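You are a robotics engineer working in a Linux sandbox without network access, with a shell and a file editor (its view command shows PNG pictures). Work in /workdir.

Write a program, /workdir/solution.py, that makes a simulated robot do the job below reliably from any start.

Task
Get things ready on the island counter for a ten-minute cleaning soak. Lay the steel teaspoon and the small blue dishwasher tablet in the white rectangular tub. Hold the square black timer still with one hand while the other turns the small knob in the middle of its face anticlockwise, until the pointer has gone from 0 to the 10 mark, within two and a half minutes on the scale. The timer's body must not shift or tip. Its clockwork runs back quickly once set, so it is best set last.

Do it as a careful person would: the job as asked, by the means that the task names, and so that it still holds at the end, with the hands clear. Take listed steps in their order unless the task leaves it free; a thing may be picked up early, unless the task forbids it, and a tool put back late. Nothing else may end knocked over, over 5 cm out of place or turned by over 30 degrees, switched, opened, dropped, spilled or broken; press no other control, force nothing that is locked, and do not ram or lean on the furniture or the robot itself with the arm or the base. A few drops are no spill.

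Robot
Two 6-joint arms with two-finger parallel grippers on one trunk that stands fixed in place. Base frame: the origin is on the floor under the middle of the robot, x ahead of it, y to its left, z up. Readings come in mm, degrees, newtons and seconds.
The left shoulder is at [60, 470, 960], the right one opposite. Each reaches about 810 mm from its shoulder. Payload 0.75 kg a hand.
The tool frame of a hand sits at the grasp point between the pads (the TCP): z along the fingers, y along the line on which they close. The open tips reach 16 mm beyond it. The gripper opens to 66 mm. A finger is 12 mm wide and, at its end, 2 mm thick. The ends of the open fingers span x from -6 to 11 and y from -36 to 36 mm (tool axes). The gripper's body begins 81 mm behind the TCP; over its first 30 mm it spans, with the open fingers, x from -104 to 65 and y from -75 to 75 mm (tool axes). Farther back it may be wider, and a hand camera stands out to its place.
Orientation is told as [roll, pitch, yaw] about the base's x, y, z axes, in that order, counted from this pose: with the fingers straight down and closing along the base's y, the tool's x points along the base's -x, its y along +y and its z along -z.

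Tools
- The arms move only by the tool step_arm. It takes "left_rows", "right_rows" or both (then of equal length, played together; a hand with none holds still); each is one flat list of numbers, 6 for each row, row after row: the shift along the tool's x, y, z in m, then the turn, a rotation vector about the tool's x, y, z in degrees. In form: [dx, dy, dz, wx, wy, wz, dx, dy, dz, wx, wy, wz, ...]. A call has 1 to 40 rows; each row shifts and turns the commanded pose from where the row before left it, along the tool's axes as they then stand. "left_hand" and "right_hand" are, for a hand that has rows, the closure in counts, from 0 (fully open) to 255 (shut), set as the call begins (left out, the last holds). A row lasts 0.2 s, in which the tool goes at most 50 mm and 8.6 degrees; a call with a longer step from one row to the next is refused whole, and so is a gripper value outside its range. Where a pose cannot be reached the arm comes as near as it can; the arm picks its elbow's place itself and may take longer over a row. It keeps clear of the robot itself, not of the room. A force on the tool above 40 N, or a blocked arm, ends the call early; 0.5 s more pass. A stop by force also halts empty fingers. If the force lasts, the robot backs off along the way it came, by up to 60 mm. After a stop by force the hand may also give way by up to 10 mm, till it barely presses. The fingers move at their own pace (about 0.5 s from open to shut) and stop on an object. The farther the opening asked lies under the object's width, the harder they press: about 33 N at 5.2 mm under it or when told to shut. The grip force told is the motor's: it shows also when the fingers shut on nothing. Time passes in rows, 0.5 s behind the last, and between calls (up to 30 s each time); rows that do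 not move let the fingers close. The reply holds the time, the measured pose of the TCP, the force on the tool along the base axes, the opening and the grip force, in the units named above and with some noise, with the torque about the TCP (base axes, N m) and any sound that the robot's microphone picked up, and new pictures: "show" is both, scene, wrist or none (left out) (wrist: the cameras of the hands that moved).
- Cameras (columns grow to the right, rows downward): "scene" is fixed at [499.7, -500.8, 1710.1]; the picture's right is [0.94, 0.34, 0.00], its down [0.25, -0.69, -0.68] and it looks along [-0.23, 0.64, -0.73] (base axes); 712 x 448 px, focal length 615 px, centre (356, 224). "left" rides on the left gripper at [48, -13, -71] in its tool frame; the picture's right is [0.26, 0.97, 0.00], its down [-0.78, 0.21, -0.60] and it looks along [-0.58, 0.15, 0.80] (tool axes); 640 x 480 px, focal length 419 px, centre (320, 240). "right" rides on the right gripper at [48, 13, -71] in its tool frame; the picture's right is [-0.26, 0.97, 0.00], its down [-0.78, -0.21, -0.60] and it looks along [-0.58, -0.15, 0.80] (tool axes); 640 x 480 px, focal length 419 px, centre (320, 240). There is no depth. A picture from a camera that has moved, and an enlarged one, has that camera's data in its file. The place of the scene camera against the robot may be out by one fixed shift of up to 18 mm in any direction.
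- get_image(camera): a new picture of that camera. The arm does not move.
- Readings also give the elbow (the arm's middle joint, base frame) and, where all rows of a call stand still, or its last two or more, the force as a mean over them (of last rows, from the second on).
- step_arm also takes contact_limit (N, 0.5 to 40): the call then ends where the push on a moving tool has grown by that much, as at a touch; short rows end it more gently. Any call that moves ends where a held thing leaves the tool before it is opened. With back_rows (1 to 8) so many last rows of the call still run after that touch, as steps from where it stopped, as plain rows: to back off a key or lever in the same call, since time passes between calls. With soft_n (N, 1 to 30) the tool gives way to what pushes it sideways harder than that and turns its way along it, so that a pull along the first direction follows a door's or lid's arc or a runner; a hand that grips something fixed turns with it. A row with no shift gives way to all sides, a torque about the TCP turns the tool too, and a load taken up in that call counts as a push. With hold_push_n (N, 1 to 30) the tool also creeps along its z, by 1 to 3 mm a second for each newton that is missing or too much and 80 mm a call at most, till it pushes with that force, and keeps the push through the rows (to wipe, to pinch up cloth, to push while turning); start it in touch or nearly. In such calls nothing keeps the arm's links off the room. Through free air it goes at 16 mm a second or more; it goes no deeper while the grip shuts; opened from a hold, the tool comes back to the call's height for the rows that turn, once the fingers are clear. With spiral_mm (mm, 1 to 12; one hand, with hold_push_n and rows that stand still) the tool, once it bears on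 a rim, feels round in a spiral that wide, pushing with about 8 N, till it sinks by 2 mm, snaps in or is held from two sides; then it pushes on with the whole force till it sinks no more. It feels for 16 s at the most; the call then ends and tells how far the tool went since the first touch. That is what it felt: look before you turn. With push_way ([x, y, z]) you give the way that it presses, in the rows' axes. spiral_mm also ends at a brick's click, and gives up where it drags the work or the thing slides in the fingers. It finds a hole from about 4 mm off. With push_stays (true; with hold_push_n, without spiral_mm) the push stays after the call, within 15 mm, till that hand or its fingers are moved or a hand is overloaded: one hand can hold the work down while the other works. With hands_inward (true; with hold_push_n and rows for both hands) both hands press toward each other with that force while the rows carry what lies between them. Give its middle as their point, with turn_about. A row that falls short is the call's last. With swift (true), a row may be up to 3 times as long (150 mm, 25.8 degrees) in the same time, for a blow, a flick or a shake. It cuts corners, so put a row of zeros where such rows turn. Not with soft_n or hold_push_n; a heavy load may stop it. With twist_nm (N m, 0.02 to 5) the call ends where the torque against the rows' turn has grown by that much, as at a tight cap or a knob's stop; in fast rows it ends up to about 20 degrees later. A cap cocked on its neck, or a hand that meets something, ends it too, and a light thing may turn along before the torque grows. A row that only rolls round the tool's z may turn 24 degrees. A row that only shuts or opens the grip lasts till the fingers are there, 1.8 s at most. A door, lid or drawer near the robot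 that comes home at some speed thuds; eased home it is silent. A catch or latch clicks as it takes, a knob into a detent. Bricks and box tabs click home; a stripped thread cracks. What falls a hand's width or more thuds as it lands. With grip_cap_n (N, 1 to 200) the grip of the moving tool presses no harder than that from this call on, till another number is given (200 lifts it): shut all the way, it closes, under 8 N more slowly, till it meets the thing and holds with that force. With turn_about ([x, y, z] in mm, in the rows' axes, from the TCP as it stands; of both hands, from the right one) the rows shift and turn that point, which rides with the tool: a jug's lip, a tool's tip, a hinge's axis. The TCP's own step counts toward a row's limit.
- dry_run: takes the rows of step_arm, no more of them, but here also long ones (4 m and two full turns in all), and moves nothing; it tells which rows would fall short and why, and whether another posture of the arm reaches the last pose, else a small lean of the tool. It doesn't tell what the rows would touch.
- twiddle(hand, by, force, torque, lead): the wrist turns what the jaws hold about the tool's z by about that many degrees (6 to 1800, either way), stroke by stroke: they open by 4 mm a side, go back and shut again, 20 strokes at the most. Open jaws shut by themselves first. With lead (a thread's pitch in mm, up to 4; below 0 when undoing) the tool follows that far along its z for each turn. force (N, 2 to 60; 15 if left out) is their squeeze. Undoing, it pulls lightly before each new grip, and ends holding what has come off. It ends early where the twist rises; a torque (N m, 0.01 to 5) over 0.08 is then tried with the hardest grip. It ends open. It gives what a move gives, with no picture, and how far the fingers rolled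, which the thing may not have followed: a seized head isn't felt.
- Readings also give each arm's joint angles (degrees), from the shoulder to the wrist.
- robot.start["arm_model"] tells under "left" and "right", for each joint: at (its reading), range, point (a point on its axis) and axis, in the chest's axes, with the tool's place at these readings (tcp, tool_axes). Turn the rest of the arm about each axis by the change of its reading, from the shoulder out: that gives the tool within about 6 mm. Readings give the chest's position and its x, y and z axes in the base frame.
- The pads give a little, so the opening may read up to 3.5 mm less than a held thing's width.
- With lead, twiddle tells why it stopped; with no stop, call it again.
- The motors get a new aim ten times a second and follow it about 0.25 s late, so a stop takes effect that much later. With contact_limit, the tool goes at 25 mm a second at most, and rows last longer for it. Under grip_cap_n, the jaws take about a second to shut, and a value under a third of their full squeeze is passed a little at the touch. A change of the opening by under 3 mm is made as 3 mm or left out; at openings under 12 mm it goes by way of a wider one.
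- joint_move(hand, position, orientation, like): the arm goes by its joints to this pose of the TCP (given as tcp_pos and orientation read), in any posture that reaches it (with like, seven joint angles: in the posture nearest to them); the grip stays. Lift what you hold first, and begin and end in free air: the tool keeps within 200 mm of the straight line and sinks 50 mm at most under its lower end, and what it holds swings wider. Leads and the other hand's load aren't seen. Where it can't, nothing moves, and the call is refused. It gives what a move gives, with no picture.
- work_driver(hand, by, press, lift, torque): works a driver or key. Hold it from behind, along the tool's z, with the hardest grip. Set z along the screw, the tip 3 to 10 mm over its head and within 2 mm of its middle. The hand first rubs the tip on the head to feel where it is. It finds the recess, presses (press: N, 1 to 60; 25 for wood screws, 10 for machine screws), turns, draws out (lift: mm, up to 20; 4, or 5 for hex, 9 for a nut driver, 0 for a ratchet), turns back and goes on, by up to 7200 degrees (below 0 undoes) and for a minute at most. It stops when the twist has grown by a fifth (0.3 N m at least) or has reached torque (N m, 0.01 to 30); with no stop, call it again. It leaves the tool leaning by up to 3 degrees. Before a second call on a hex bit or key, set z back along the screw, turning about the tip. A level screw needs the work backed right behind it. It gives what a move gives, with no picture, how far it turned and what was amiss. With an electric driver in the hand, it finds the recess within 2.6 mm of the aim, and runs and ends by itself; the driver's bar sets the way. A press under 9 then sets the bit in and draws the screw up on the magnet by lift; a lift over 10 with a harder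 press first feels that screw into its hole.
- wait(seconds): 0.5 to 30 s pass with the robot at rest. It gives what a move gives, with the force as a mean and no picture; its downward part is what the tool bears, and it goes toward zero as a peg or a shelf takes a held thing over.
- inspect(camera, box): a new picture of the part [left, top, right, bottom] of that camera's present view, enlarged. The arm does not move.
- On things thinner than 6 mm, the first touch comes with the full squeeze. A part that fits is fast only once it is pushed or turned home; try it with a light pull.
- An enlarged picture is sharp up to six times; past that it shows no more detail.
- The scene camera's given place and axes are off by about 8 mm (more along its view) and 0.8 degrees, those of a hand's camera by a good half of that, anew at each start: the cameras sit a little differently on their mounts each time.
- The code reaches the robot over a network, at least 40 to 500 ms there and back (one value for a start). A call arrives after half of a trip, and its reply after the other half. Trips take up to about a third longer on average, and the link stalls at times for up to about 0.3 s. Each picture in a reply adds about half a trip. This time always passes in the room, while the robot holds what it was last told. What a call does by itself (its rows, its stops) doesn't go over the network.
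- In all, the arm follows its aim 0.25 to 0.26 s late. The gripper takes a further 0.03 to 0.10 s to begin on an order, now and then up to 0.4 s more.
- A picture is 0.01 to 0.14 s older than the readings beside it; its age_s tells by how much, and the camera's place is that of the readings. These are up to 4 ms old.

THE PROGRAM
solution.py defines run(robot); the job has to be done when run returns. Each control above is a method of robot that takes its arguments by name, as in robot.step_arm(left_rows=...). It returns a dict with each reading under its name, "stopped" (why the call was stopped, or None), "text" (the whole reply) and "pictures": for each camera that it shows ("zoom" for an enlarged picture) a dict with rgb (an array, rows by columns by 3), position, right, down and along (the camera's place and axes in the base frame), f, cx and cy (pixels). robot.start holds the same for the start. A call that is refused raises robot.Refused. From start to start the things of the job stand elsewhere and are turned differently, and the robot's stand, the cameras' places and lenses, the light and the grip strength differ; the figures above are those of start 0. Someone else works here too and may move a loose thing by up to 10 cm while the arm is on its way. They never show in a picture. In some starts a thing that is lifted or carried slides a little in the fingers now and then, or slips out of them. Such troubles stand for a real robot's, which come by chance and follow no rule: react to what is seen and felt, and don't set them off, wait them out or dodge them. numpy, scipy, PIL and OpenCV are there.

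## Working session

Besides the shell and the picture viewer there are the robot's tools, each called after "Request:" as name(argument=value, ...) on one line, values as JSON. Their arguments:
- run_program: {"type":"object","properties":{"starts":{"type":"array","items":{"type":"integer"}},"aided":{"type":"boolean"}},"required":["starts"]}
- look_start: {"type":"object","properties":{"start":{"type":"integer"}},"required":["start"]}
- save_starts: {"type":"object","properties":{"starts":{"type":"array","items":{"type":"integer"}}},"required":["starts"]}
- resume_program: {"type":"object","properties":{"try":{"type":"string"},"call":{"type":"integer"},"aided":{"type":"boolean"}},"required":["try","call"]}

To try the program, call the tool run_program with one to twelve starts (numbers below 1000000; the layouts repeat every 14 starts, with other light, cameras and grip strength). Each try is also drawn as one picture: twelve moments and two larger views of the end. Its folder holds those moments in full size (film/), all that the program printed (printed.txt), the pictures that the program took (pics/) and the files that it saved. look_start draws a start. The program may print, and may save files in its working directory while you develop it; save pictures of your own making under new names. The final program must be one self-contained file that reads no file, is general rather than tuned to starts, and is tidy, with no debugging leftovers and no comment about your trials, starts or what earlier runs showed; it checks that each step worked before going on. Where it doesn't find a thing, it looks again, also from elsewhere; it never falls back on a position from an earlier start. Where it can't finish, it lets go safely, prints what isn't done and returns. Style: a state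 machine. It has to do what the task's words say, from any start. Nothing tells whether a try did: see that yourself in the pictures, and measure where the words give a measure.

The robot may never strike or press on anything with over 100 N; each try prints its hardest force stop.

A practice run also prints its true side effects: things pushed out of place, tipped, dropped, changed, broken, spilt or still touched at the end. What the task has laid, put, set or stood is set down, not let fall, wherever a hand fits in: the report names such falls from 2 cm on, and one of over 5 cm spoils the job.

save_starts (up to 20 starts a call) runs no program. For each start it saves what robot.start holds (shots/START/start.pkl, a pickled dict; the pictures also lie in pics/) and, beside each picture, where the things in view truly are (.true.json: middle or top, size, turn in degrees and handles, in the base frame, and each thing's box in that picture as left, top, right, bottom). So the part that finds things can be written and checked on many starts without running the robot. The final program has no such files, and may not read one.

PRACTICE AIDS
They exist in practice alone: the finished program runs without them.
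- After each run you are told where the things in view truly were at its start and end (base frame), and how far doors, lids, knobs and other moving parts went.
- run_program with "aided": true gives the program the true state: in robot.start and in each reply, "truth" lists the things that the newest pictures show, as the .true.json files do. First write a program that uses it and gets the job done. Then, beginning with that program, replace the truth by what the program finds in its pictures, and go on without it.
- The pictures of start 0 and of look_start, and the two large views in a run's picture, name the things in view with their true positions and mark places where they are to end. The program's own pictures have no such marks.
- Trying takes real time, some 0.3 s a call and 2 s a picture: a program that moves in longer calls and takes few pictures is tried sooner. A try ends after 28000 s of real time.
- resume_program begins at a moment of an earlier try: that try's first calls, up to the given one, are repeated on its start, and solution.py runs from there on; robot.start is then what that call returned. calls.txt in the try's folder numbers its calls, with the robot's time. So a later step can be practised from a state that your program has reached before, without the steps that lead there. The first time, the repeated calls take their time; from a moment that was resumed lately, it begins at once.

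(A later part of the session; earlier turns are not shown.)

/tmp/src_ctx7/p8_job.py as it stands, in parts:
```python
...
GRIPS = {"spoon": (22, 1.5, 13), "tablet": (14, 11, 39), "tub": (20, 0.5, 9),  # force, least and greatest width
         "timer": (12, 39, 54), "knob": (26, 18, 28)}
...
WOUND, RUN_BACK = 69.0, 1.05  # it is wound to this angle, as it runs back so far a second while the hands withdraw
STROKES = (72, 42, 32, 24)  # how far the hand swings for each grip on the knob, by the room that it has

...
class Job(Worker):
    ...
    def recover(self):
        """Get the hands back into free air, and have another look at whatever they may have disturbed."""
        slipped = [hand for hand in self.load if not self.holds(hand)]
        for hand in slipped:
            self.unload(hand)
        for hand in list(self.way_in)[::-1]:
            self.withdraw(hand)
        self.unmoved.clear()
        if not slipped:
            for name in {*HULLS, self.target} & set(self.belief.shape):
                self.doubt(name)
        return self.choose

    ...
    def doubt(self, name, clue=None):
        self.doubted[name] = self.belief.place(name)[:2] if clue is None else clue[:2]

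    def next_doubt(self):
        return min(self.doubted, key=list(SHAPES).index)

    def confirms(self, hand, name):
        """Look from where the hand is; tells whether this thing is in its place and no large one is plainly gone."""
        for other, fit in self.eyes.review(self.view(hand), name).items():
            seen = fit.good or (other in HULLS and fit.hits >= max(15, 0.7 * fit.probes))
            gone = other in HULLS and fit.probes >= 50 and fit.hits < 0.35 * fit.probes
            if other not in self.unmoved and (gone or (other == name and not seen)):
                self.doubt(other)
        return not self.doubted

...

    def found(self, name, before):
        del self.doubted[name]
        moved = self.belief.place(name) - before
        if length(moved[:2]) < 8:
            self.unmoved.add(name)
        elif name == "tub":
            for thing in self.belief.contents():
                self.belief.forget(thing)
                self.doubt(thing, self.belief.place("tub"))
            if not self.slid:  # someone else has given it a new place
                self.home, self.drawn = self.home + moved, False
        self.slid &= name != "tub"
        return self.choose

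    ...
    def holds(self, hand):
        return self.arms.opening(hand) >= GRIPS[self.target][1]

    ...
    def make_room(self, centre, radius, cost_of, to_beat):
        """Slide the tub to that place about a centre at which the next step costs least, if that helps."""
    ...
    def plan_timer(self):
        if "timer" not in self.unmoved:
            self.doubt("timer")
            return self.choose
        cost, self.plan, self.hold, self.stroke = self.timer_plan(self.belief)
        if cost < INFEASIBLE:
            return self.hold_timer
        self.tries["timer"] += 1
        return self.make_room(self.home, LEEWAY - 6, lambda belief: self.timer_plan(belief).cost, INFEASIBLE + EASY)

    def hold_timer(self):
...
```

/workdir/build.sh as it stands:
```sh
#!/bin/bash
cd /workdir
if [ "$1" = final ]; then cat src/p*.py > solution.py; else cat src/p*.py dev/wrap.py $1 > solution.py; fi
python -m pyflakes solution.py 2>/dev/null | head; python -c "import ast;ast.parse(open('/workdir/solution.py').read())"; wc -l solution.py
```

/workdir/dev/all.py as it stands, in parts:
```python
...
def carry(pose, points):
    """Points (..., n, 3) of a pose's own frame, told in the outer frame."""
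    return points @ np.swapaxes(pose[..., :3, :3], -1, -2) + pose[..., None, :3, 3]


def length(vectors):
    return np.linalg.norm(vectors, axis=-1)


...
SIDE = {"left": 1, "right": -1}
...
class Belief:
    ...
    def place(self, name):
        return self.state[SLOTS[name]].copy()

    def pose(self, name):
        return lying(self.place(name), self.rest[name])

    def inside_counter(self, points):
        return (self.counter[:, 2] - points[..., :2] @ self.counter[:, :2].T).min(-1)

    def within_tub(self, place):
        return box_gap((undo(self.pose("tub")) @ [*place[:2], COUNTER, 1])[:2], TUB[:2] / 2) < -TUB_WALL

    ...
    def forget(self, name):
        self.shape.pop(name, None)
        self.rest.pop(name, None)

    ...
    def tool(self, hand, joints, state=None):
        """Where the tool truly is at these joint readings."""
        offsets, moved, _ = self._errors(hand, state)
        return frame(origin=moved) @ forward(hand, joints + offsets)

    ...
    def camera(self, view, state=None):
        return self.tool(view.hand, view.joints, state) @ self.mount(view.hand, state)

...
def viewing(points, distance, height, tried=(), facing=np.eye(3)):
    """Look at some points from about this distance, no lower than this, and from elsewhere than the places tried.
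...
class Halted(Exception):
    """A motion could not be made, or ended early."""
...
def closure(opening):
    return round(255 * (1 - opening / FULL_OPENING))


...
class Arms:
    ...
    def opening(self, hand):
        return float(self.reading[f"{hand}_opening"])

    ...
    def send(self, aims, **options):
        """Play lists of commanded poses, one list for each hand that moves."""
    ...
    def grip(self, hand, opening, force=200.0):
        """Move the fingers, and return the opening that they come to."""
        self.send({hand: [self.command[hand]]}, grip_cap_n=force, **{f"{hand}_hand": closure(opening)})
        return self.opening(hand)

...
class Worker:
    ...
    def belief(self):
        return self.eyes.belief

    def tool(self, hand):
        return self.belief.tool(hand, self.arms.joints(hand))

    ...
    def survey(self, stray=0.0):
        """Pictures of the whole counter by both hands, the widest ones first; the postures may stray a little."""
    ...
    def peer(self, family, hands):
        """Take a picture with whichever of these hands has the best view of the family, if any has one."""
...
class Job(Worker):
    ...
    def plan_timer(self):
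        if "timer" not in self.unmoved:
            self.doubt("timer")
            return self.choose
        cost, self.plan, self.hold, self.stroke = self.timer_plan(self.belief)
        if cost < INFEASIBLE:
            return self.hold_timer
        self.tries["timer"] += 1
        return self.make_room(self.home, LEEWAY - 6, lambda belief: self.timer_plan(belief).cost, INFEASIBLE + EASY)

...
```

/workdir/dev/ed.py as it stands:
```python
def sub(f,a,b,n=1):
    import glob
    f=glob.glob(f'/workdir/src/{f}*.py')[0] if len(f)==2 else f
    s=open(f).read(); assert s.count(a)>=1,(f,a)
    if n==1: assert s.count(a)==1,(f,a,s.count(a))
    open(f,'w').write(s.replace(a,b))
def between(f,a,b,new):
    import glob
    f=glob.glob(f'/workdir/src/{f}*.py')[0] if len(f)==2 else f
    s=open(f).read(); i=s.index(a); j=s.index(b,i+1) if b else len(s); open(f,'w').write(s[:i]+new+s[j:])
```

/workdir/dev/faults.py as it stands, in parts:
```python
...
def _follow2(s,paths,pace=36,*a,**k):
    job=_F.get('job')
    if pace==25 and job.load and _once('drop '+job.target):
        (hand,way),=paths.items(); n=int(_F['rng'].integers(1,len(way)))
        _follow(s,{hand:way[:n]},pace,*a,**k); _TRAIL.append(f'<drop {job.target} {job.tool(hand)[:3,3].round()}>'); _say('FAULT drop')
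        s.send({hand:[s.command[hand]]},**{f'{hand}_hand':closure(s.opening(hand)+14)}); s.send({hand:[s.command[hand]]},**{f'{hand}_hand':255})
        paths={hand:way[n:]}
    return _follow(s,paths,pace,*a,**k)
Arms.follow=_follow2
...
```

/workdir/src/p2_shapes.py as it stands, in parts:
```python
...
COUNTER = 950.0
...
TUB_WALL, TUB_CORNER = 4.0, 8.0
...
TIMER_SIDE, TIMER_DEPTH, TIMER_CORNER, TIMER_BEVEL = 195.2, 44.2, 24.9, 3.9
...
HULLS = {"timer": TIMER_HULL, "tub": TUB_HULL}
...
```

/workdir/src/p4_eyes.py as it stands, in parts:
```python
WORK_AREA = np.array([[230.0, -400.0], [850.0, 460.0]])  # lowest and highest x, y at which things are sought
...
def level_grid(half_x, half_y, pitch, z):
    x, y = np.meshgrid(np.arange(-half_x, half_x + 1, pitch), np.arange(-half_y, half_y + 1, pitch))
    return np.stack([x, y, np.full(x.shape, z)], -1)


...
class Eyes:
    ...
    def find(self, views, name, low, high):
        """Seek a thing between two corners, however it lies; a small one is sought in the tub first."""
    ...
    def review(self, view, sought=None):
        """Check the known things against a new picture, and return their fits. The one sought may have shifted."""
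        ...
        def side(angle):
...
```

```bash
cd /workdir/dev && export OMP_NUM_THREADS=1 OPENBLAS_NUM_THREADS=1 && python - <<'EOF'
from ed import *
between('p8','    def confirms(','    def found(','''    def check(self, view, sought=None):
        """Fit the known things to a picture, and doubt a large one that is plainly gone from its place."""
        fits = self.eyes.review(view, sought)
        for name, fit in fits.items():
            if name in HULLS and name not in self.unmoved and fit.probes >= 50 and fit.hits < 0.35 * fit.probes:
                self.doubt(name)
        return fits.get(sought)

    def confirms(self, hand, name):
        """Look from where the hand is; tells whether this thing is in its place and nothing is in doubt."""
        fit = self.check(self.view(hand), name)
        if fit and name not in self.unmoved and not (fit.good or (name in HULLS and fit.hits >= max(15, 0.7 * fit.probes))):
            self.doubt(name)
        return not self.doubted

    def look_at(self, points, distance, height, views):
        """Add a picture of some points to a list, by the nearer or the loaded hand, from a new side."""
        hands = list(self.load) or sorted(SIDE, key=lambda hand: length(self.tool(hand)[:3, 3] - points.mean(0)))
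        view = self.peer(viewing(points, distance, height, [self.belief.camera(v)[:3, 3] for v in views]), hands)
        views += [view] if view else []
        return view

    def seek(self):
        """Look for a doubted thing about its last place, from up to three sides."""
        name = self.next_doubt()
        clue, before, views = self.doubted[name], self.belief.place(name), []
        if name == "tub" or (name != "timer" and self.belief.within_tub(clue)):
            points = carry(self.belief.pose("tub"), CORNERS * [50, 25, 0] + TUB_WALL * Z)
        else:
            points = CORNERS * 45 + [*clue, COUNTER + (TIMER_SIDE + 20 if name == "timer" else 10)]
        for distance in (320, 350, 350) if name in HULLS else (230, 280, 320):
            if self.look_at(points, distance, 240 if name == "timer" else 110, views):
                fit = self.check(views[-1], name)
                if self.next_doubt() != name:
                    return self.seek
                if (fit and fit.good and fit.hits > 40) or self.eyes.find(views, name, clue - 130, clue + 130):
                    return self.found(name, before)
        return self.search

    def search(self):
        """Look for a doubted thing all over the counter: from high up, and for a small one also patch by patch."""
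        name = self.next_doubt()
        clue, before, views = self.doubted[name], self.belief.place(name), self.survey(5)
        for view in views:
            self.check(view)
        if self.next_doubt() != name:
            return self.seek
        if self.eyes.find(views, name, *WORK_AREA):
            return self.found(name, before)
        if name in HULLS:
            return self.finish
        patches = level_grid(300, 450, 150, COUNTER + 10).reshape(-1, 3) + [*clue, 0]
        for patch in sorted(patches[self.belief.inside_counter(patches) > -20], key=lambda p: length(p[:2] - clue)):
            views = []
            if self.look_at(CORNERS * 60 + patch, 260, 110, views):
                self.eyes.review(views[0])
                if self.eyes.find(views, name, patch[:2] - 130, patch[:2] + 130):
                    return self.found(name, before)
        del self.doubted[name]
        self.belief.forget(name)
        self.tries[name] += 4
        return self.choose

''')
sub('p8','''STROKES = (''','''CORNERS = np.array([[x, y, 0] for x in (-1, 1) for y in (-1, 1)])
STROKES = (''')
sub('p8','''        slipped = [hand for hand in self.load if not self.holds(hand)]
''','''        for hand in self.load:
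            self.arms.grip(hand, 0, GRIPS[self.target][0])
        slipped = [hand for hand in self.load if not self.holds(hand)]
''')
sub('p8','''        self.tries["timer"] += 1
        return self.make_room(self.home''','''        self.tries["timer"] += 1
        self.unmoved.discard("timer")
        return self.make_room(self.home''')
sub('/workdir/dev/faults.py','''        s.send({hand:[s.command[hand]]},**{f'{hand}_hand':closure(s.opening(hand)+14)}); s.send({hand:[s.command[hand]]},**{f'{hand}_hand':255})
        paths={hand:way[n:]}
''','''        s.send({hand:[s.command[hand]]},**{f'{hand}_hand':closure(s.opening(hand)+14)}); raise Halted('fake slip')
''')
EOF
sed -n '/def choose/,/def recover/p' ../src/p8_job.py
```

```text
    def choose(self):
        if self.doubted:
            return self.seek
        if self.load:
            return self.carry_over
        step = next((step for step in self.pending() if self.tries[step] < MOST_TRIES), None)
        if step is None or (self.home is None and step != "stock"):
            return self.finish
        self.target = step
        self.tries[step] += 1
        if step in SHAPES and step not in self.belief.shape:
            self.doubt(step)
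            return self.search
        return {"stock": self.take_stock, "tub": self.plan_return, "timer": self.plan_timer}.get(step, self.plan_transfer)

    def recover(self):
```

```bash
cd /workdir/dev && export OMP_NUM_THREADS=1 OPENBLAS_NUM_THREADS=1 && python - <<'EOF'
from ed import *
sub('p8','level_grid(300, 450, 150, COUNTER + 10).reshape(-1, 3) + [*clue, 0]','level_grid(255, 340, 170, COUNTER + 10).reshape(-1, 3) + [*WORK_AREA.mean(0), 0]')
sub('p8','''        self.target = step
        self.tries[step] += 1
''','''        self.target = step
        if step == "timer" and step not in self.unmoved:
            self.doubt(step)
            return self.seek
        self.tries[step] += 1
''')
sub('p8','''        if "timer" not in self.unmoved:
            self.doubt("timer")
            return self.choose
''','')
sub('p8','''        self.tries["timer"] += 1
        self.unmoved.discard("timer")
''','''        self.tries["timer"] += 2
        self.unmoved.discard("timer")
''')
EOF
cd .. && ./build.sh dev/faults.py && cd dev && timeout 560 python t8.py 140 141 142 143 144 145 146 147 148 149 150 151 152 153 018_start60 019_start70 019_start71 019_start72 019_start73 019_start74 019_start78 019_start79 019_start81 019_start82 2>&1 | tail -30
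```

```text
2052 solution.py
140 10s [np.float64(0.89)] tim [-5 -4  0] tub [-4 -4  0] tab [-5 -3  0] spo [-4 -3  0]
141 9s [np.float64(0.9)] tim [-1  0  0] tub [-1  1  0] tab [-2  0  0] spo [-2  1  0]
142 11s [np.float64(0.94)] tim [1 0 0] tub [-1  1  0] tab [-1  0  0] spo [-1  1  0]
143 11s [np.float64(0.89)] tim [ 0 -2  0] tub [ 0 -2  0] tab [ 0 -2  0] spo [ 0 -1  0]
144 10s [np.float64(0.92)] tim [-9  2  0] tub [-10   4   1] tab [-11   2   0] spo [-10   2   0]
145 11s [np.float64(0.92)] tim [1 0 0] tub [ 3 -1 -1] tab [2 0 0] spo [2 0 0]
146 9s [np.float64(0.94)] tim [-4  3  0] tub [-6  3  0] tab [-4  1  0] spo [-5  2  0]
147 9s [np.float64(0.91)] tim [5 1 1] tub [5 0 0] tab [ 5 -1  0] spo [5 0 0]
148 9s [np.float64(0.94)] tim [ -7 -10  -1] tub [ -3 -12  -1] tab [-3 -8  0] spo [-5 -7 -1]
149 10s [np.float64(0.9)] tim [1 9 0] tub [ 0 11  1] tab [1 9 0] spo [0 9 0]
150 9s [np.float64(0.96)] tim [ 3 -6  0] tub [ 4 -7  0] tab [ 3 -5 -1] spo [ 5 -4 -1]
151 14s [np.float64(0.86), np.float64(0.87)] tim [3 5 0] tub [2 6 0] tab [2 5 0] spo [ 1  5 -1]
152 10s [np.float64(0.94)] tim [2 5 1] tub [0 6 0] tab [1 4 1] spo [0 4 0]
153 10s [np.float64(0.87)] tim [0 0 0] tub [ 0 -2  0] tab [ 0 -1  0] spo [ 0 -1 -1]
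018_start60 12s [np.float64(0.94)] tim [-9  2  0] tub [-10   4   1] tab [-11   2   0] spo [-10   2   1]
019_start70 10s [np.float64(0.87)] tim [-4 -5 -1] tub [-4 -6 -1] tab [-3 -5  0] spo [-3 -4  0]
019_start71 9s [np.float64(0.88)] tim [0 1 0] tub [0 2 0] tab [-1  2  1] spo [-1  2  0]
019_start72 11s [np.float64(0.93)] tim [0 0 0] tub [-2  2  0] tab [-2  0  0] spo [-2  1  0]
019_start73 10s [np.float64(0.87)] tim [ 0 -1  0] tub [ 1 -2  0] tab [ 1 -1  1] spo [1 0 0]
019_start74 12s [np.float64(0.91)] tim [-9  2  0] tub [-8  4  1] tab [-10   2   0] spo [-9  2  1]
019_start78 10s [np.float64(0.87)] tim [ -6 -10  -1] tub [ -2 -12  -1] tab [-3 -8  0] spo [-4 -8 -1]
019_start79 11s [np.float64(0.89)] tim [-1  9  1] tub [-2 10  1] tab [-1  8  0] spo [-2  9  0]
019_start81 9s [np.float64(0.94)] tim [3 4 0] tub [2 6 0] tab [2 5 0] spo [1 5 0]
019_start82 10s [np.float64(0.95)] tim [2 5 1] tub [0 5 0] tab [1 4 1] spo [0 4 0]
```

Request:
run_program(starts=[70,71,77,80,81,82,83,75,76,84])

```text
start 70: the program ran to its end; ended at 535 s after 165 calls; force stops 0; side effects: teaspoon on the floor; timer was pushed out of place; picture: runs/020_start70/film.png
truly, at the start (base frame, mm): teaspoon middle [331.0, 124.0, 956.0], turned 27.0 degrees; white spoon tub top [490.0, 120.0, 954.0], turned 0.0 degrees; dishwasher tablet middle [343.0, 34.0, 958.0], turned -3.0 degrees; visual timer middle [465.0, -91.0, 1048.0], turned -87.0 degrees; timer dial middle [421.0, -94.0, 1048.0], turned to 0.0 degrees (shut 0.0, open 330.0); spoon tub middle [490.0, 120.0, 984.0], turned 0.0 degrees
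truly, at the end (base frame, mm): teaspoon middle [257.0, -14.0, 6.0], turned 82.0 degrees; white spoon tub top [493.0, 144.0, 954.0], turned -2.0 degrees; dishwasher tablet middle [488.0, 140.0, 962.0], turned -1.0 degrees; visual timer middle [466.0, -24.0, 1048.0], turned -110.0 degrees; timer dial middle [424.0, -8.0, 1048.0], turned to 57.5 degrees (shut 0.0, open 330.0); spoon tub middle [493.0, 144.0, 984.0], turned -2.0 degrees; island baking cupboard top drawer middle [610.0, 93.0, 811.0], slid to 0.0 (shut 0.0, open 225.0)
truly, parts that move: timer dial turns from 0 (shut) to 330 (open) degrees: 0 at the start, 0 to 67.9 on the way, 57.5 at the end; island baking cupboard top drawer slides from 0 (shut) to 225 (open) mm: 0 at the start, 0 to 0 on the way, 0 at the end
Halted: fake slip
Not done: laying the teaspoon in the tub
take pick <drop spoon [ 314.  115. 1087.]> reco seek:spo sear sear pick seek:tab seek:tim <move timer 83> seek:tim seek:tub seek:tab seek:tim turn cpu 54 calls 166

start 71: the program ran to its end; ended at 398 s after 116 calls; force stops 0; side effects: none; picture: runs/020_start71/film.png
truly, at the start (base frame, mm): teaspoon middle [380.0, 30.0, 955.0], turned 0.0 degrees; white spoon tub top [666.0, 64.0, 954.0], turned 94.0 degrees; dishwasher tablet middle [431.0, 110.0, 958.0], turned -5.0 degrees; visual timer middle [410.0, -105.0, 1048.0], turned 126.0 degrees; timer dial middle [446.0, -79.0, 1048.0], turned to 0.0 degrees (shut 0.0, open 330.0)
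truly, at the end (base frame, mm): teaspoon middle [651.0, 69.0, 960.0], turned -83.0 degrees; white spoon tub top [661.0, 67.0, 954.0], turned 93.0 degrees; dishwasher tablet middle [681.0, 94.0, 972.0], turned -159.0 degrees; visual timer middle [410.0, -105.0, 1048.0], turned 125.0 degrees; timer dial middle [447.0, -80.0, 1048.0], turned to 58.8 degrees (shut 0.0, open 330.0); spoon tub middle [661.0, 67.0, 984.0], turned 93.0 degrees
truly, parts that move: timer dial turns from 0 (shut) to 330 (open) degrees: 0 at the start, 0 to 70.6 on the way, 58.8 at the end
Halted: fake slip
The spoon and the tablet are in the tub, and the timer is set.
take slid seek:tub pick seek:spo pick <drop tablet [ 457.   98. 1050.]> reco seek:tab pick seek:tab slid seek:tub seek:tim <move timer 40> seek:tim seek:tim turn turn cpu 364 calls 117

start 77: the program ran to its end; ended at 500 s after 147 calls; force stops 0; side effects: dish tab on the floor; dish tab was dropped, not set down; dishwasher tablet was let fall 95 cm into its place; picture: runs/020_start77/film.png
truly, at the start (base frame, mm): teaspoon middle [382.0, -83.0, 955.0], turned -2.0 degrees; dishwasher tablet middle [379.0, -22.0, 958.0], turned -151.0 degrees; visual timer middle [494.0, -211.0, 1048.0], turned -130.0 degrees; timer dial middle [461.0, -182.0, 1048.0], turned to 0.0 degrees (shut 0.0, open 330.0); spoon tub middle [514.0, 46.0, 984.0], turned -5.0 degrees
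truly, at the end (base frame, mm): teaspoon middle [512.0, 52.0, 960.0], turned 1.0 degrees; visual timer middle [494.0, -211.0, 1048.0], turned -130.0 degrees; timer dial middle [460.0, -182.0, 1048.0], turned to 58.7 degrees (shut 0.0, open 330.0); spoon tub middle [514.0, 46.0, 984.0], turned -5.0 degrees; muffin cup middle [460.0, 4.0, 801.0], turned -180.0 degrees; muffin cup middle [560.0, 3.0, 801.0], turned -180.0 degrees; island baking cupboard top drawer middle [660.0, -7.0, 811.0], slid to 0.0 (shut 0.0, open 225.0); muffin cup middle [659.0, 3.0, 801.0], turned -180.0 degrees
truly, parts that move: timer dial turns from 0 (shut) to 330 (open) degrees: 0 at the start, 0 to 68.4 on the way, 58.7 at the end; island baking cupboard top drawer slides from 0 (shut) to 225 (open) mm: 0 at the start, 0 to 0 on the way, 0 at the end
Halted: the left hand has missed its hold
Halted: fake slip
Not done: laying the tablet in the tub
take <late spoon> pick reco seek:tim seek:tub seek:spo pick seek:spo pick <drop tablet [ 361.   34. 1041.]> reco seek:tab sear sear seek:tim turn cpu 102 calls 148

start 80: the program ran to its end; ended at 362 s after 104 calls; force stops 0; side effects: none; picture: runs/020_start80/film.png
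truly, at the start (base frame, mm): teaspoon middle [316.0, 84.0, 956.0], turned 113.0 degrees; white spoon tub top [602.0, 73.0, 954.0], turned -156.0 degrees; dishwasher tablet middle [333.0, -176.0, 958.0], turned -151.0 degrees; visual timer middle [547.0, -136.0, 1048.0], turned -139.0 degrees; timer dial middle [518.0, -103.0, 1048.0], turned to 0.0 degrees (shut 0.0, open 330.0); spoon tub middle [602.0, 73.0, 984.0], turned -156.0 degrees
truly, at the end (base frame, mm): teaspoon middle [594.0, 48.0, 960.0], turned -174.0 degrees; white spoon tub top [602.0, 73.0, 954.0], turned -156.0 degrees; dishwasher tablet middle [598.0, 89.0, 962.0], turned 102.0 degrees; visual timer middle [546.0, -137.0, 1048.0], turned -138.0 degrees; timer dial middle [517.0, -103.0, 1048.0], turned to 58.5 degrees (shut 0.0, open 330.0); spoon tub middle [602.0, 73.0, 984.0], turned -156.0 degrees; island baking cupboard top drawer middle [610.0, 43.0, 811.0], slid to 0.0 (shut 0.0, open 225.0)
truly, parts that move: timer dial turns from 0 (shut) to 330 (open) degrees: 0 at the start, 0 to 68.8 on the way, 58.5 at the end; island baking cupboard top drawer slides from 0 (shut) to 225 (open) mm: 0 at the start, 0 to 0 on the way, 0 at the end
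Halted: fake slip
The spoon and the tablet are in the tub, and the timer is set.
take pick seek:tub seek:spo pick <move tub 82> <drop tablet [ 319. -121. 1043.]> reco seek:tab seek:tub seek:tab seek:spo pick seek:tab seek:tim turn cpu 71 calls 105

start 81: the program ran to its end; ended at 578 s after 142 calls; force stops 0; side effects: dish tab was dropped, not set down; dishwasher tablet was let fall 10 cm into its place; picture: runs/020_start81/film.png
truly, at the start (base frame, mm): teaspoon middle [492.0, 294.0, 956.0], turned -27.0 degrees; white spoon tub top [686.0, 257.0, 954.0], turned -173.0 degrees; dishwasher tablet middle [542.0, 181.0, 958.0], turned -128.0 degrees; visual timer middle [472.0, 69.0, 1048.0], turned -7.0 degrees; timer dial middle [467.0, 25.0, 1048.0], turned to 0.0 degrees (shut 0.0, open 330.0); spoon tub middle [686.0, 257.0, 984.0], turned -173.0 degrees
truly, at the end (base frame, mm): teaspoon middle [688.0, 259.0, 960.0], turned -9.0 degrees; white spoon tub top [695.0, 255.0, 954.0], turned 178.0 degrees; dishwasher tablet middle [615.0, 162.0, 963.0], turned -46.0 degrees; visual timer middle [474.0, 71.0, 1048.0], turned -8.0 degrees; timer dial middle [468.0, 27.0, 1048.0], turned to 58.4 degrees (shut 0.0, open 330.0); spoon tub middle [695.0, 255.0, 984.0], turned 178.0 degrees
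truly, parts that move: timer dial turns from 0 (shut) to 330 (open) degrees: 0 at the start, 0 to 68.7 on the way, 58.4 at the end
Halted: fake slip
Halted: the left hand does not get to its place
Halted: the left hand does not get to its place
Halted: the left hand has missed its hold
Not done: laying the tablet in the tub
take pick seek:spo pick <drop tablet [ 568.  210. 1075.]> reco seek:tab pick reco seek:tim seek:tub seek:tab seek:tab pick reco seek:tim seek:tub seek:tab slid seek:tub slid reco seek:tim seek:tub seek:spo seek:tub slid seek:tub <move timer 43> turn cpu 411 calls 143

start 82: the program ran to its end; ended at 291 s after 92 calls; force stops 0; side effects: none; picture: runs/020_start82/film.png
truly, at the start (base frame, mm): teaspoon middle [420.0, 78.0, 956.0], turned 56.0 degrees; white spoon tub top [599.0, 145.0, 954.0], turned 172.0 degrees; dishwasher tablet middle [416.0, -78.0, 958.0], turned -29.0 degrees; visual timer middle [600.0, -92.0, 1048.0], turned -37.0 degrees; timer dial middle [573.0, -128.0, 1048.0], turned to 0.0 degrees (shut 0.0, open 330.0); spoon tub middle [599.0, 145.0, 984.0], turned 172.0 degrees
truly, at the end (base frame, mm): teaspoon middle [599.0, 157.0, 960.0], turned 6.0 degrees; white spoon tub top [599.0, 145.0, 954.0], turned 172.0 degrees; visual timer middle [600.0, -93.0, 1048.0], turned -37.0 degrees; timer dial middle [573.0, -128.0, 1048.0], turned to 57.8 degrees (shut 0.0, open 330.0); spoon tub middle [599.0, 145.0, 984.0], turned 172.0 degrees
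truly, parts that move: timer dial turns from 0 (shut) to 330 (open) degrees: 0 at the start, 0 to 68.5 on the way, 57.8 at the end; island baking cupboard top drawer slides from 0 (shut) to 225 (open) mm: 0 at the start, 0 to 0 on the way, 0 at the end
Halted: fake slip
The spoon and the tablet are in the tub, and the timer is set.
take pick seek:spo pick <move tub 38> <drop tablet [ 518.  101. 1080.]> reco seek:tab seek:tub seek:tab seek:spo pick seek:tab seek:tim turn cpu 35 calls 93

start 83: the program ran to its end; ended at 297 s after 89 calls; force stops 0; side effects: dish tab was dropped, not set down; teaspoon was let fall 3 cm into its place; dishwasher tablet was let fall 8 cm into its place; picture: runs/020_start83/film.png
truly, at the start (base frame, mm): teaspoon middle [331.0, -88.0, 955.0], turned 5.0 degrees; white spoon tub top [560.0, 115.0, 954.0], turned -106.0 degrees; dishwasher tablet middle [431.0, 38.0, 958.0], turned 21.0 degrees; visual timer middle [499.0, -86.0, 1048.0], turned -151.0 degrees; timer dial middle [478.0, -47.0, 1048.0], turned to 0.0 degrees (shut 0.0, open 330.0); spoon tub middle [560.0, 115.0, 984.0], turned -106.0 degrees; muffin cup middle [410.0, 104.0, 801.0], turned -180.0 degrees; muffin cup middle [510.0, 103.0, 801.0], turned -180.0 degrees
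truly, at the end (base frame, mm): teaspoon middle [555.0, 88.0, 960.0], turned -64.0 degrees; white spoon tub top [559.0, 115.0, 954.0], turned -106.0 degrees; dishwasher tablet middle [517.0, 84.0, 962.0], turned -176.0 degrees; visual timer middle [499.0, -85.0, 1048.0], turned -151.0 degrees; timer dial middle [478.0, -46.0, 1048.0], turned to 56.8 degrees (shut 0.0, open 330.0); spoon tub middle [559.0, 115.0, 984.0], turned -106.0 degrees; muffin cup middle [510.0, 103.0, 801.0], turned -180.0 degrees; muffin cup middle [410.0, 104.0, 801.0], turned -180.0 degrees; island baking cupboard top drawer middle [610.0, 93.0, 811.0], slid to 0.0 (shut 0.0, open 225.0); muffin cup middle [609.0, 103.0, 801.0], turned -180.0 degrees; muffin cup middle [709.0, 105.0, 801.0], turned -180.0 degrees
truly, parts that move: timer dial turns from 0 (shut) to 330 (open) degrees: 0 at the start, 0 to 68.6 on the way, 56.8 at the end; island baking cupboard top drawer slides from 0 (shut) to 225 (open) mm: 0 at the start, 0 to 0 on the way, 0 at the end
Halted: fake slip
The spoon and the tablet are in the tub, and the timer is set.
take seek:spo pick <move tub 92> seek:tub seek:spo pick <drop tablet [ 529.   99. 1063.]> reco seek:tab seek:tim turn cpu 35 calls 90

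start 75: the program ran to its end; ended at 654 s after 167 calls; force stops 2, the hardest at 40 N; side effects: none; picture: runs/020_start75/film.png
truly, at the start (base frame, mm): teaspoon middle [472.0, 29.0, 956.0], turned 42.0 degrees; white spoon tub top [721.0, 171.0, 954.0], turned -105.0 degrees; dishwasher tablet middle [513.0, -61.0, 958.0], turned -179.0 degrees; visual timer middle [581.0, -20.0, 1048.0], turned -90.0 degrees; timer dial middle [537.0, -20.0, 1048.0], turned to 0.0 degrees (shut 0.0, open 330.0)
truly, at the end (base frame, mm): teaspoon middle [722.0, 174.0, 960.0], turned 71.0 degrees; white spoon tub top [708.0, 170.0, 954.0], turned -100.0 degrees; dishwasher tablet middle [697.0, 181.0, 962.0], turned -98.0 degrees; visual timer middle [581.0, -21.0, 1048.0], turned -91.0 degrees; timer dial middle [536.0, -21.0, 1048.0], turned to 58.0 degrees (shut 0.0, open 330.0); spoon tub middle [708.0, 170.0, 984.0], turned -100.0 degrees
truly, parts that move: timer dial turns from 0 (shut) to 330 (open) degrees: 0 at the start, 0 to 68 on the way, 58 at the end; island baking cupboard top drawer slides from 0 (shut) to 225 (open) mm: 0 at the start, 0 to 0 on the way, 0 at the end
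Halted: fake slip
The spoon and the tablet are in the tub, and the timer is set.
take slid seek:tub pick seek:spo seek:spo pick seek:tub seek:spo pick <move tub 78> <drop tablet [ 497.  -63. 1024.]> reco seek:tab pick seek:tab seek:tub seek:spo pick seek:tab slid seek:tub seek:tim turn cpu 291 calls 168

start 76: the program ran to its end; ended at 515 s after 132 calls; force stops 0; side effects: none; picture: runs/020_start76/film.png
truly, at the start (base frame, mm): teaspoon middle [383.0, -53.0, 956.0], turned -30.0 degrees; white spoon tub top [595.0, 45.0, 954.0], turned -90.0 degrees; dishwasher tablet middle [356.0, -186.0, 958.0], turned -45.0 degrees; visual timer middle [579.0, -151.0, 1048.0], turned 176.0 degrees; timer dial middle [582.0, -107.0, 1048.0], turned to 0.0 degrees (shut 0.0, open 330.0); spoon tub middle [595.0, 45.0, 984.0], turned -90.0 degrees
truly, at the end (base frame, mm): teaspoon middle [630.0, 78.0, 960.0], turned -49.0 degrees; white spoon tub top [621.0, 71.0, 954.0], turned -71.0 degrees; dishwasher tablet middle [613.0, 34.0, 972.0], turned 30.0 degrees; visual timer middle [576.0, -150.0, 1048.0], turned 177.0 degrees; timer dial middle [579.0, -105.0, 1048.0], turned to 58.2 degrees (shut 0.0, open 330.0); spoon tub middle [621.0, 71.0, 984.0], turned -71.0 degrees; island baking cupboard top drawer middle [660.0, 43.0, 811.0], slid to 0.0 (shut 0.0, open 225.0)
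truly, parts that move: timer dial turns from 0 (shut) to 330 (open) degrees: 0 at the start, 0 to 69.5 on the way, 58.2 at the end; island baking cupboard top drawer slides from 0 (shut) to 225 (open) mm: 0 at the start, 0 to 0 on the way, 0 at the end
Halted: fake slip
The spoon and the tablet are in the tub, and the timer is set.
take pick seek:spo pick <drop tablet [ 442.  -45. 1062.]> reco seek:tab pick seek:tub seek:tab seek:tim <move timer 67> seek:tim seek:tim slid seek:tub seek:tim turn turn turn turn cpu 729 calls 133

start 84: the program ran to its end; ended at 297 s after 94 calls; force stops 0; side effects: none; picture: runs/020_start84/film.png
truly, at the start (base frame, mm): teaspoon middle [331.0, 124.0, 956.0], turned 27.0 degrees; white spoon tub top [490.0, 120.0, 954.0], turned 0.0 degrees; dishwasher tablet middle [343.0, 34.0, 958.0], turned -3.0 degrees; visual timer middle [465.0, -91.0, 1048.0], turned -87.0 degrees; timer dial middle [421.0, -94.0, 1048.0], turned to 0.0 degrees (shut 0.0, open 330.0); spoon tub middle [490.0, 120.0, 984.0], turned 0.0 degrees
truly, at the end (base frame, mm): teaspoon middle [500.0, 118.0, 960.0], turned 24.0 degrees; visual timer middle [465.0, -91.0, 1048.0], turned -86.0 degrees; timer dial middle [421.0, -94.0, 1048.0], turned to 57.7 degrees (shut 0.0, open 330.0); spoon tub middle [491.0, 120.0, 984.0], turned 1.0 degrees
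truly, parts that move: timer dial turns from 0 (shut) to 330 (open) degrees: 0 at the start, 0 to 67.9 on the way, 57.7 at the end
Halted: fake slip
The spoon and the tablet are in the tub, and the timer is set.
take pick seek:spo pick <drop tablet [ 341.  104. 1076.]> reco seek:tab pick seek:tab seek:tim <move timer 78> seek:tim seek:tim turn cpu 31 calls 95
```

```bash
cd /workdir && cut -c1-230 runs/020_start83/trace.txt | head -48; echo; cut -c1-230 runs/020_start81/trace.txt | sed -n 22,110p
```

```text
   6.6 #4 take_stock stock 
     agreement 0.9
  66.9 #23 plan_transfer spoon 
  66.9 #23 approach spoon  plan l 13.0 [ -0.3   3.3  33.6  11.2   0.2  24.9   0.2  -0.2 128.3 -12.5  -2.7   0.7   0.   22.9]
     look l 30.0 timer:13/24 spoon:25/33
  96.2 #26 seek spoon ['spoon']
     look l 65.9 timer:20/30 tablet:32/32*[-1.   0.2  0.1] spoon:63/66*[-1.4  0.4  0.1]
     found spoon [327.9 -87.4   4.2] 0.0 0 moved [-1.4  0.4  0.1]
 109.7 #30 plan_transfer spoon 
 109.7 #30 approach spoon  plan l 13.1 [ -0.6   0.9 -18.6 -12.   -0.1   8.8   0.1  -0.5 -57.8  25.    1.1   0.    0.3   2.7]
     look l 30.0 timer:90/93*[ 0.4 -0.1 -0.1] tub:46/47*[-0.2  0.   0.2] spoon:43/52*[ 0.5 -0.2  0.1]
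 120.3 #32 pick spoon 
       glided l 3 [-1.5 -1.7 -6.5] [ -1 -29 -73  25  57 -28] 123.5
       glided l 1 [-1.4 -1.1 -4.8] [  9 -59  27 -25 -23 -18] 125.5
       glided l 1 [-1.9 -1.3 -7. ] [ -1 -59 -23  15  27 -28] 127.9
       glided l 1 [-0.4 -1.2 -4.8] [  9 -49   7   5  -3  -8] 129.9
     entered [-0.4 -1.2 -4.8] dz 4.8
     grip 6.7
FAULT move tub [89.2 21.6 -7.5]
 134.6 #38 carry_over spoon 
     look l 6.3 timer:20/20 tub:0/41
 145.1 #40 seek spoon ['tub']
     look l 6.3 tub:12/92
     look l 6.3 tub:22/127
     look l 5.9 timer:67/71*[-0.6  0.6 -0.1] tub:8/46 tablet:39/39*[1.2 0.6 0.1]
     found tub [557.8 115.9  73.9] 0.0 0 moved [-90.1 -20.1   7.1]
 173.3 #47 carry_over spoon 
     look l 5.9 timer:36/40*[-0.2 -0.4  0.5] tub:34/36*[ 0.1 -1.4  0.1]
 179.6 #49 lay spoon  plan l 50.8 [ -0.6   0.9 -18.6 -12.    0.    0.2  -0.3  -0.1 -19.9   1.1 -24.9   7.7   0.1   9.1]
       glided l 3 [ 2.2 -0.1  1.9] [  9   7  28 -19 -16  36] 182.9
     entered [ 2.2 -0.1  1.9] dz -2.8
 187.2 #52 seek spoon ['spoon']
     look l 65.9 timer:27/27*[-0.1 -0.3 -0.3] tub:70/73*[-0.1  0.6 -0. ] tablet:37/37*[-0.7 -0.  -0. ]
     found spoon [548.1  84.4 301.4] 4.0 0 moved [219.9 171.9 297.1]
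 195.7 #55 plan_transfer tablet 
 195.7 #55 approach tablet  plan l 2.0 [  -0.1    2.9   26.9    0.8   -0.     8.4    0.3   -0.5 -158.2   -3.1    1.9    0.     0.1    9.2]
     look l 52.2 timer:24/24 tub:41/41*[-0.2 -0.3  0.1] tablet:54/56*[-0.5  0.3 -0.1]
 201.9 #57 pick tablet 
       glided l 3 [-0.4 -1.1 -2.2] [ 13 -30  19  -3  27  -3] 204.9
     entered [-0.4 -1.1 -2.2] dz 1.8
     grip 25.5
 210.3 #60 carry_over tablet 
FAULT drop
 215.6 #62 recover tablet 
     grip 0.0
 218.3 #63 seek tablet ['tablet']
     look l 65.9 timer:23/25 tub:103/120*[-0.6 -0.1 -0.4] spoon:35/67
     found tablet [514.6  83.9 183.2] 4.0 1 moved [ 86.2  45.3 162.8]

       glided l 3 [-0.3 -0.1 -0.4] [-1 -5  1  7 -6  6] 133.5
     entered [-0.3 -0.1 -0.4] dz 0.5
     grip 35.7
 137.7 #41 carry_over tablet 
FAULT drop
 141.8 #43 recover tablet 
     grip 0.0
 144.7 #44 seek tablet ['tablet']
     look l 65.7 tub:170/181*[ 0.4  0.4 -0.3]
     look l 65.7 tub:159/170*[0.2 0.2 0.2] spoon:70/70*[ 0.1  0.2 -0. ]
     found tablet [573.4 188.8 120.7] 0.0 2 moved [30.1  3.7 68.5]
 156.0 #49 plan_transfer tablet 
 156.0 #49 approach tablet  plan l 13.1 [  0.    3.5 -20.1  -4.1   1.1  -4.1   0.7   0.6  20.8 -12.4  -2.2   4.6   0.4   2.2]
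     look l 52.1 tub:112/112*[ 0.3  0.1 -0. ] tablet:38/40*[-2.2 -0.3  3. ]
 173.1 #51 pick tablet 
       glided l 3 [ -7.4  -3.2 -17.8] [  12 -137  -84  -41   -1   30] 176.4
 176.4 #52 recover tablet 
 179.3 #53 seek tablet ['timer', 'tablet', 'tub']
     look l 65.7 timer:100/100*[-0.   0.7 -0.1] tub:28/28*[-0.1 -0.8 -0.2] spoon:36/39*[-0.4 -0.3  0. ]
     found timer [473.3  65.5 263.2] 0.0 0 moved [-0.   0.7 -0.1]
 189.6 #56 seek tablet ['tablet', 'tub']
     look l 65.7 tub:182/198*[-0.5  0.1  0.1] tablet:3/51 spoon:71/72*[ 0.1 -0.1  0.1]
     found tub [687.1 262.4 187.2] 0.0 0 moved [-0.5  0.1  0.1]
 202.0 #59 seek tablet ['tablet']
     look l 65.7 timer:11/16 tub:94/94*[-0.4  0.1 -0. ] tablet:56/56*[ 23.4 -10.8  -3. ]
     found tablet [594.3 177.5 120.7] 0.0 2 moved [ 23.4 -10.8  -3. ]
 205.8 #61 plan_transfer tablet 
 205.8 #61 approach tablet  plan l 18.8 [  0.5   3.6 -26.9  -5.    1.2 -12.3   0.6   0.6  16.9  -9.8  -2.5   8.1   0.3   2.5]
     look l 52.1 tub:122/124*[0.5 0.2 0.2] tablet:15/15 spoon:0/9
 229.6 #63 seek tablet ['tablet']
     look l 65.7 tub:87/87*[ 0.5 -0.1 -0.1] tablet:49/50*[-0.   0.2 -0. ] spoon:34/34*[ 0.5  0.4 -0.4]
     found tablet [594.5 177.8 120.7] 0.0 2 moved [-0.   0.2 -0. ]
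 240.4 #66 plan_transfer tablet 
 240.4 #66 approach tablet  plan l 16.7 [  0.4   3.4 -24.9  -5.    1.1 -11.1   0.7   0.6  21.  -11.1   1.9   4.5   0.4   2.3]
     look l 52.1 tub:127/129*[-0.2  0.5  0.1] tablet:22/26 spoon:18/18
 267.2 #68 pick tablet 
       glided l 3 [ -7.9  -2.4 -16.6] [  10 -161  -12  -29  -31   -2] 270.6
 270.6 #69 recover tablet 
 273.5 #70 seek tablet ['timer', 'tablet', 'tub']
     look l 65.7 timer:93/100*[-1.8 -0.9 -0.1] tub:57/57*[1.1 0.3 0.5] tablet:20/48
     found timer [471.7  64.6 263.1] 0.0 0 moved [-1.8 -0.9 -0.1]
 281.0 #73 seek tablet ['tablet', 'tub']
     look l 65.7 timer:20/20 tub:196/198*[ 0.8 -0.   0.1] tablet:0/41 spoon:65/72*[ 1.2 -0.7  1.1]
     found tub [689.4 263.4 187.8] 0.0 0 moved [ 0.8 -0.   0.1]
 293.3 #76 seek tablet ['tablet']
     look l 65.7 tub:112/130*[ 1.  -0.2  0. ] tablet:57/59*[ 21.9 -12.   14.2] spoon:45/45*[ 0.4  0.9 -0.4]
     found tablet [616.7 165.9 134.9] 0.0 2 moved [ 21.9 -12.   14.2]
 304.7 #79 plan_transfer tablet 
 304.7 #79 approach tub  plan l 2.8 [  4.   -0.2   0.1 -32.4  -0.3   0.4   0.1   1.3  10.9  -3.9]
     look l 30.0 tub:49/54*[ 0.2 -0.4 -0. ] spoon:25/26*[0.4 0.5 0.2]
 331.3 #81 slide_tub tub 
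       glided l 3 [-0.8  0.3 -1.6] [  1 -20   8 -10  -3  11] 333.8
     entered [-0.8  0.3 -1.6] dz 1.8
     grip 3.4
 342.2 #86 seek tub ['tub']
     look l 66.1 tub:203/217*[0.  0.3 0.3] tablet:51/53*[-0.4  1.3 -0.2] spoon:69/72*[-0.3 -1.2  0.2]
     found tub [ 666.1  282.9 -176. ] 0.0 0 moved [0.  0.3 0.3]
 351.2 #89 plan_transfer tablet 
 351.2 #89 make_room tablet 
 351.2 #89 approach tub  plan l 0.9 [  3.2  -0.6   0.7 -21.6   0.4   0.3   0.2   0.3   0.4   0. ]
     look l 30.0 tub:49/54*[-2.6 26.4 -3.7] spoon:29/29*[ 0.2  0.2 -0.2]
 389.0 #91 approach tub  plan l 0.8 [  3.2  -0.6   0.7 -21.6   0.4   0.3   0.2   0.3   0.4   0. ]
     look l 30.0 tub:1/47 spoon:27/29*[ 0.  -0.1 -0.1]
 391.8 #93 slide_tub tub 
       glided l 3 [-1.5  1.8 -0.6] [-17  11 -37 -10  12 -15] 394.6
     entered [-1.5  1.8 -0.6] dz 1.2
     grip 0.0
 396.3 #95 recover tub 
 399.8 #97 seek tub ['timer', 'tub']
     look l 66.1 timer:57/60*[ 0.6  0.7 -0. ] tub:107/239 tablet:47/67 spoon:58/59*[ 0.1 -0.4 -0.1]
     found timer [473.1  65.9 263.1] 0.0 0 moved [ 0.6  0.7 -0. ]
 407.0 #100 seek tub ['tub']
     look l 66.1 tub:156/172*[  2.7 -25.9   3.8] tablet:66/67*[0.1 0.3 0.2] spoon:68/72*[0.1 0.3 0.2]
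     found tub [ 666.2  283.2 -175.9] 0.0 0 moved [  2.7 -25.9   3.8]
 411.6 #102 seek tub ['spoon']
     look l 66.1 tub:38/48*[-0.2 -0.2 -0.9]
     found spoon [658.8 287.1  -3.5] 4.0 0 moved [1.  0.7 0.2]
 415.4 #104 plan_transfer tablet 
 415.4 #104 make_room tablet 
 415.4 #104 approach tub  plan l 0.9 [  3.7  -0.6   0.  -20.4  -0.1   0.5   0.    0.5  -0.3  -0.2]
     look l 30.0 tub:42/64 spoon:27/28*[ 0.1 -0.  -0.1]
 451.4 #106 seek tub ['tub']
     look l 66.1 tub:134/148*[0.5 0.4 0.9] tablet:60/62*[ 0.3  0.8 -0.2] spoon:68/72*[-0.6 -0.4  0.2]
     found tub [ 666.6  283.4 -175.8] 0.0 0 moved [0.5 0.4 0.9]
 458.6 #109 plan_return tub 
 458.6 #109 approach tub  plan l 13.5 [  3.9  -0.5   0.8 -29.5  -0.1   0.2   0.5   4.4  24.1 -12.4]
     look l 30.0 tub:29/39 spoon:27/31*[-0.  -0.   0.1]
 466.7 #111 slide_tub tub 
       glided l 3 [-0.1 -1.2 -1.6] [ 11 -22  14   7 -12  20] 469.5
```

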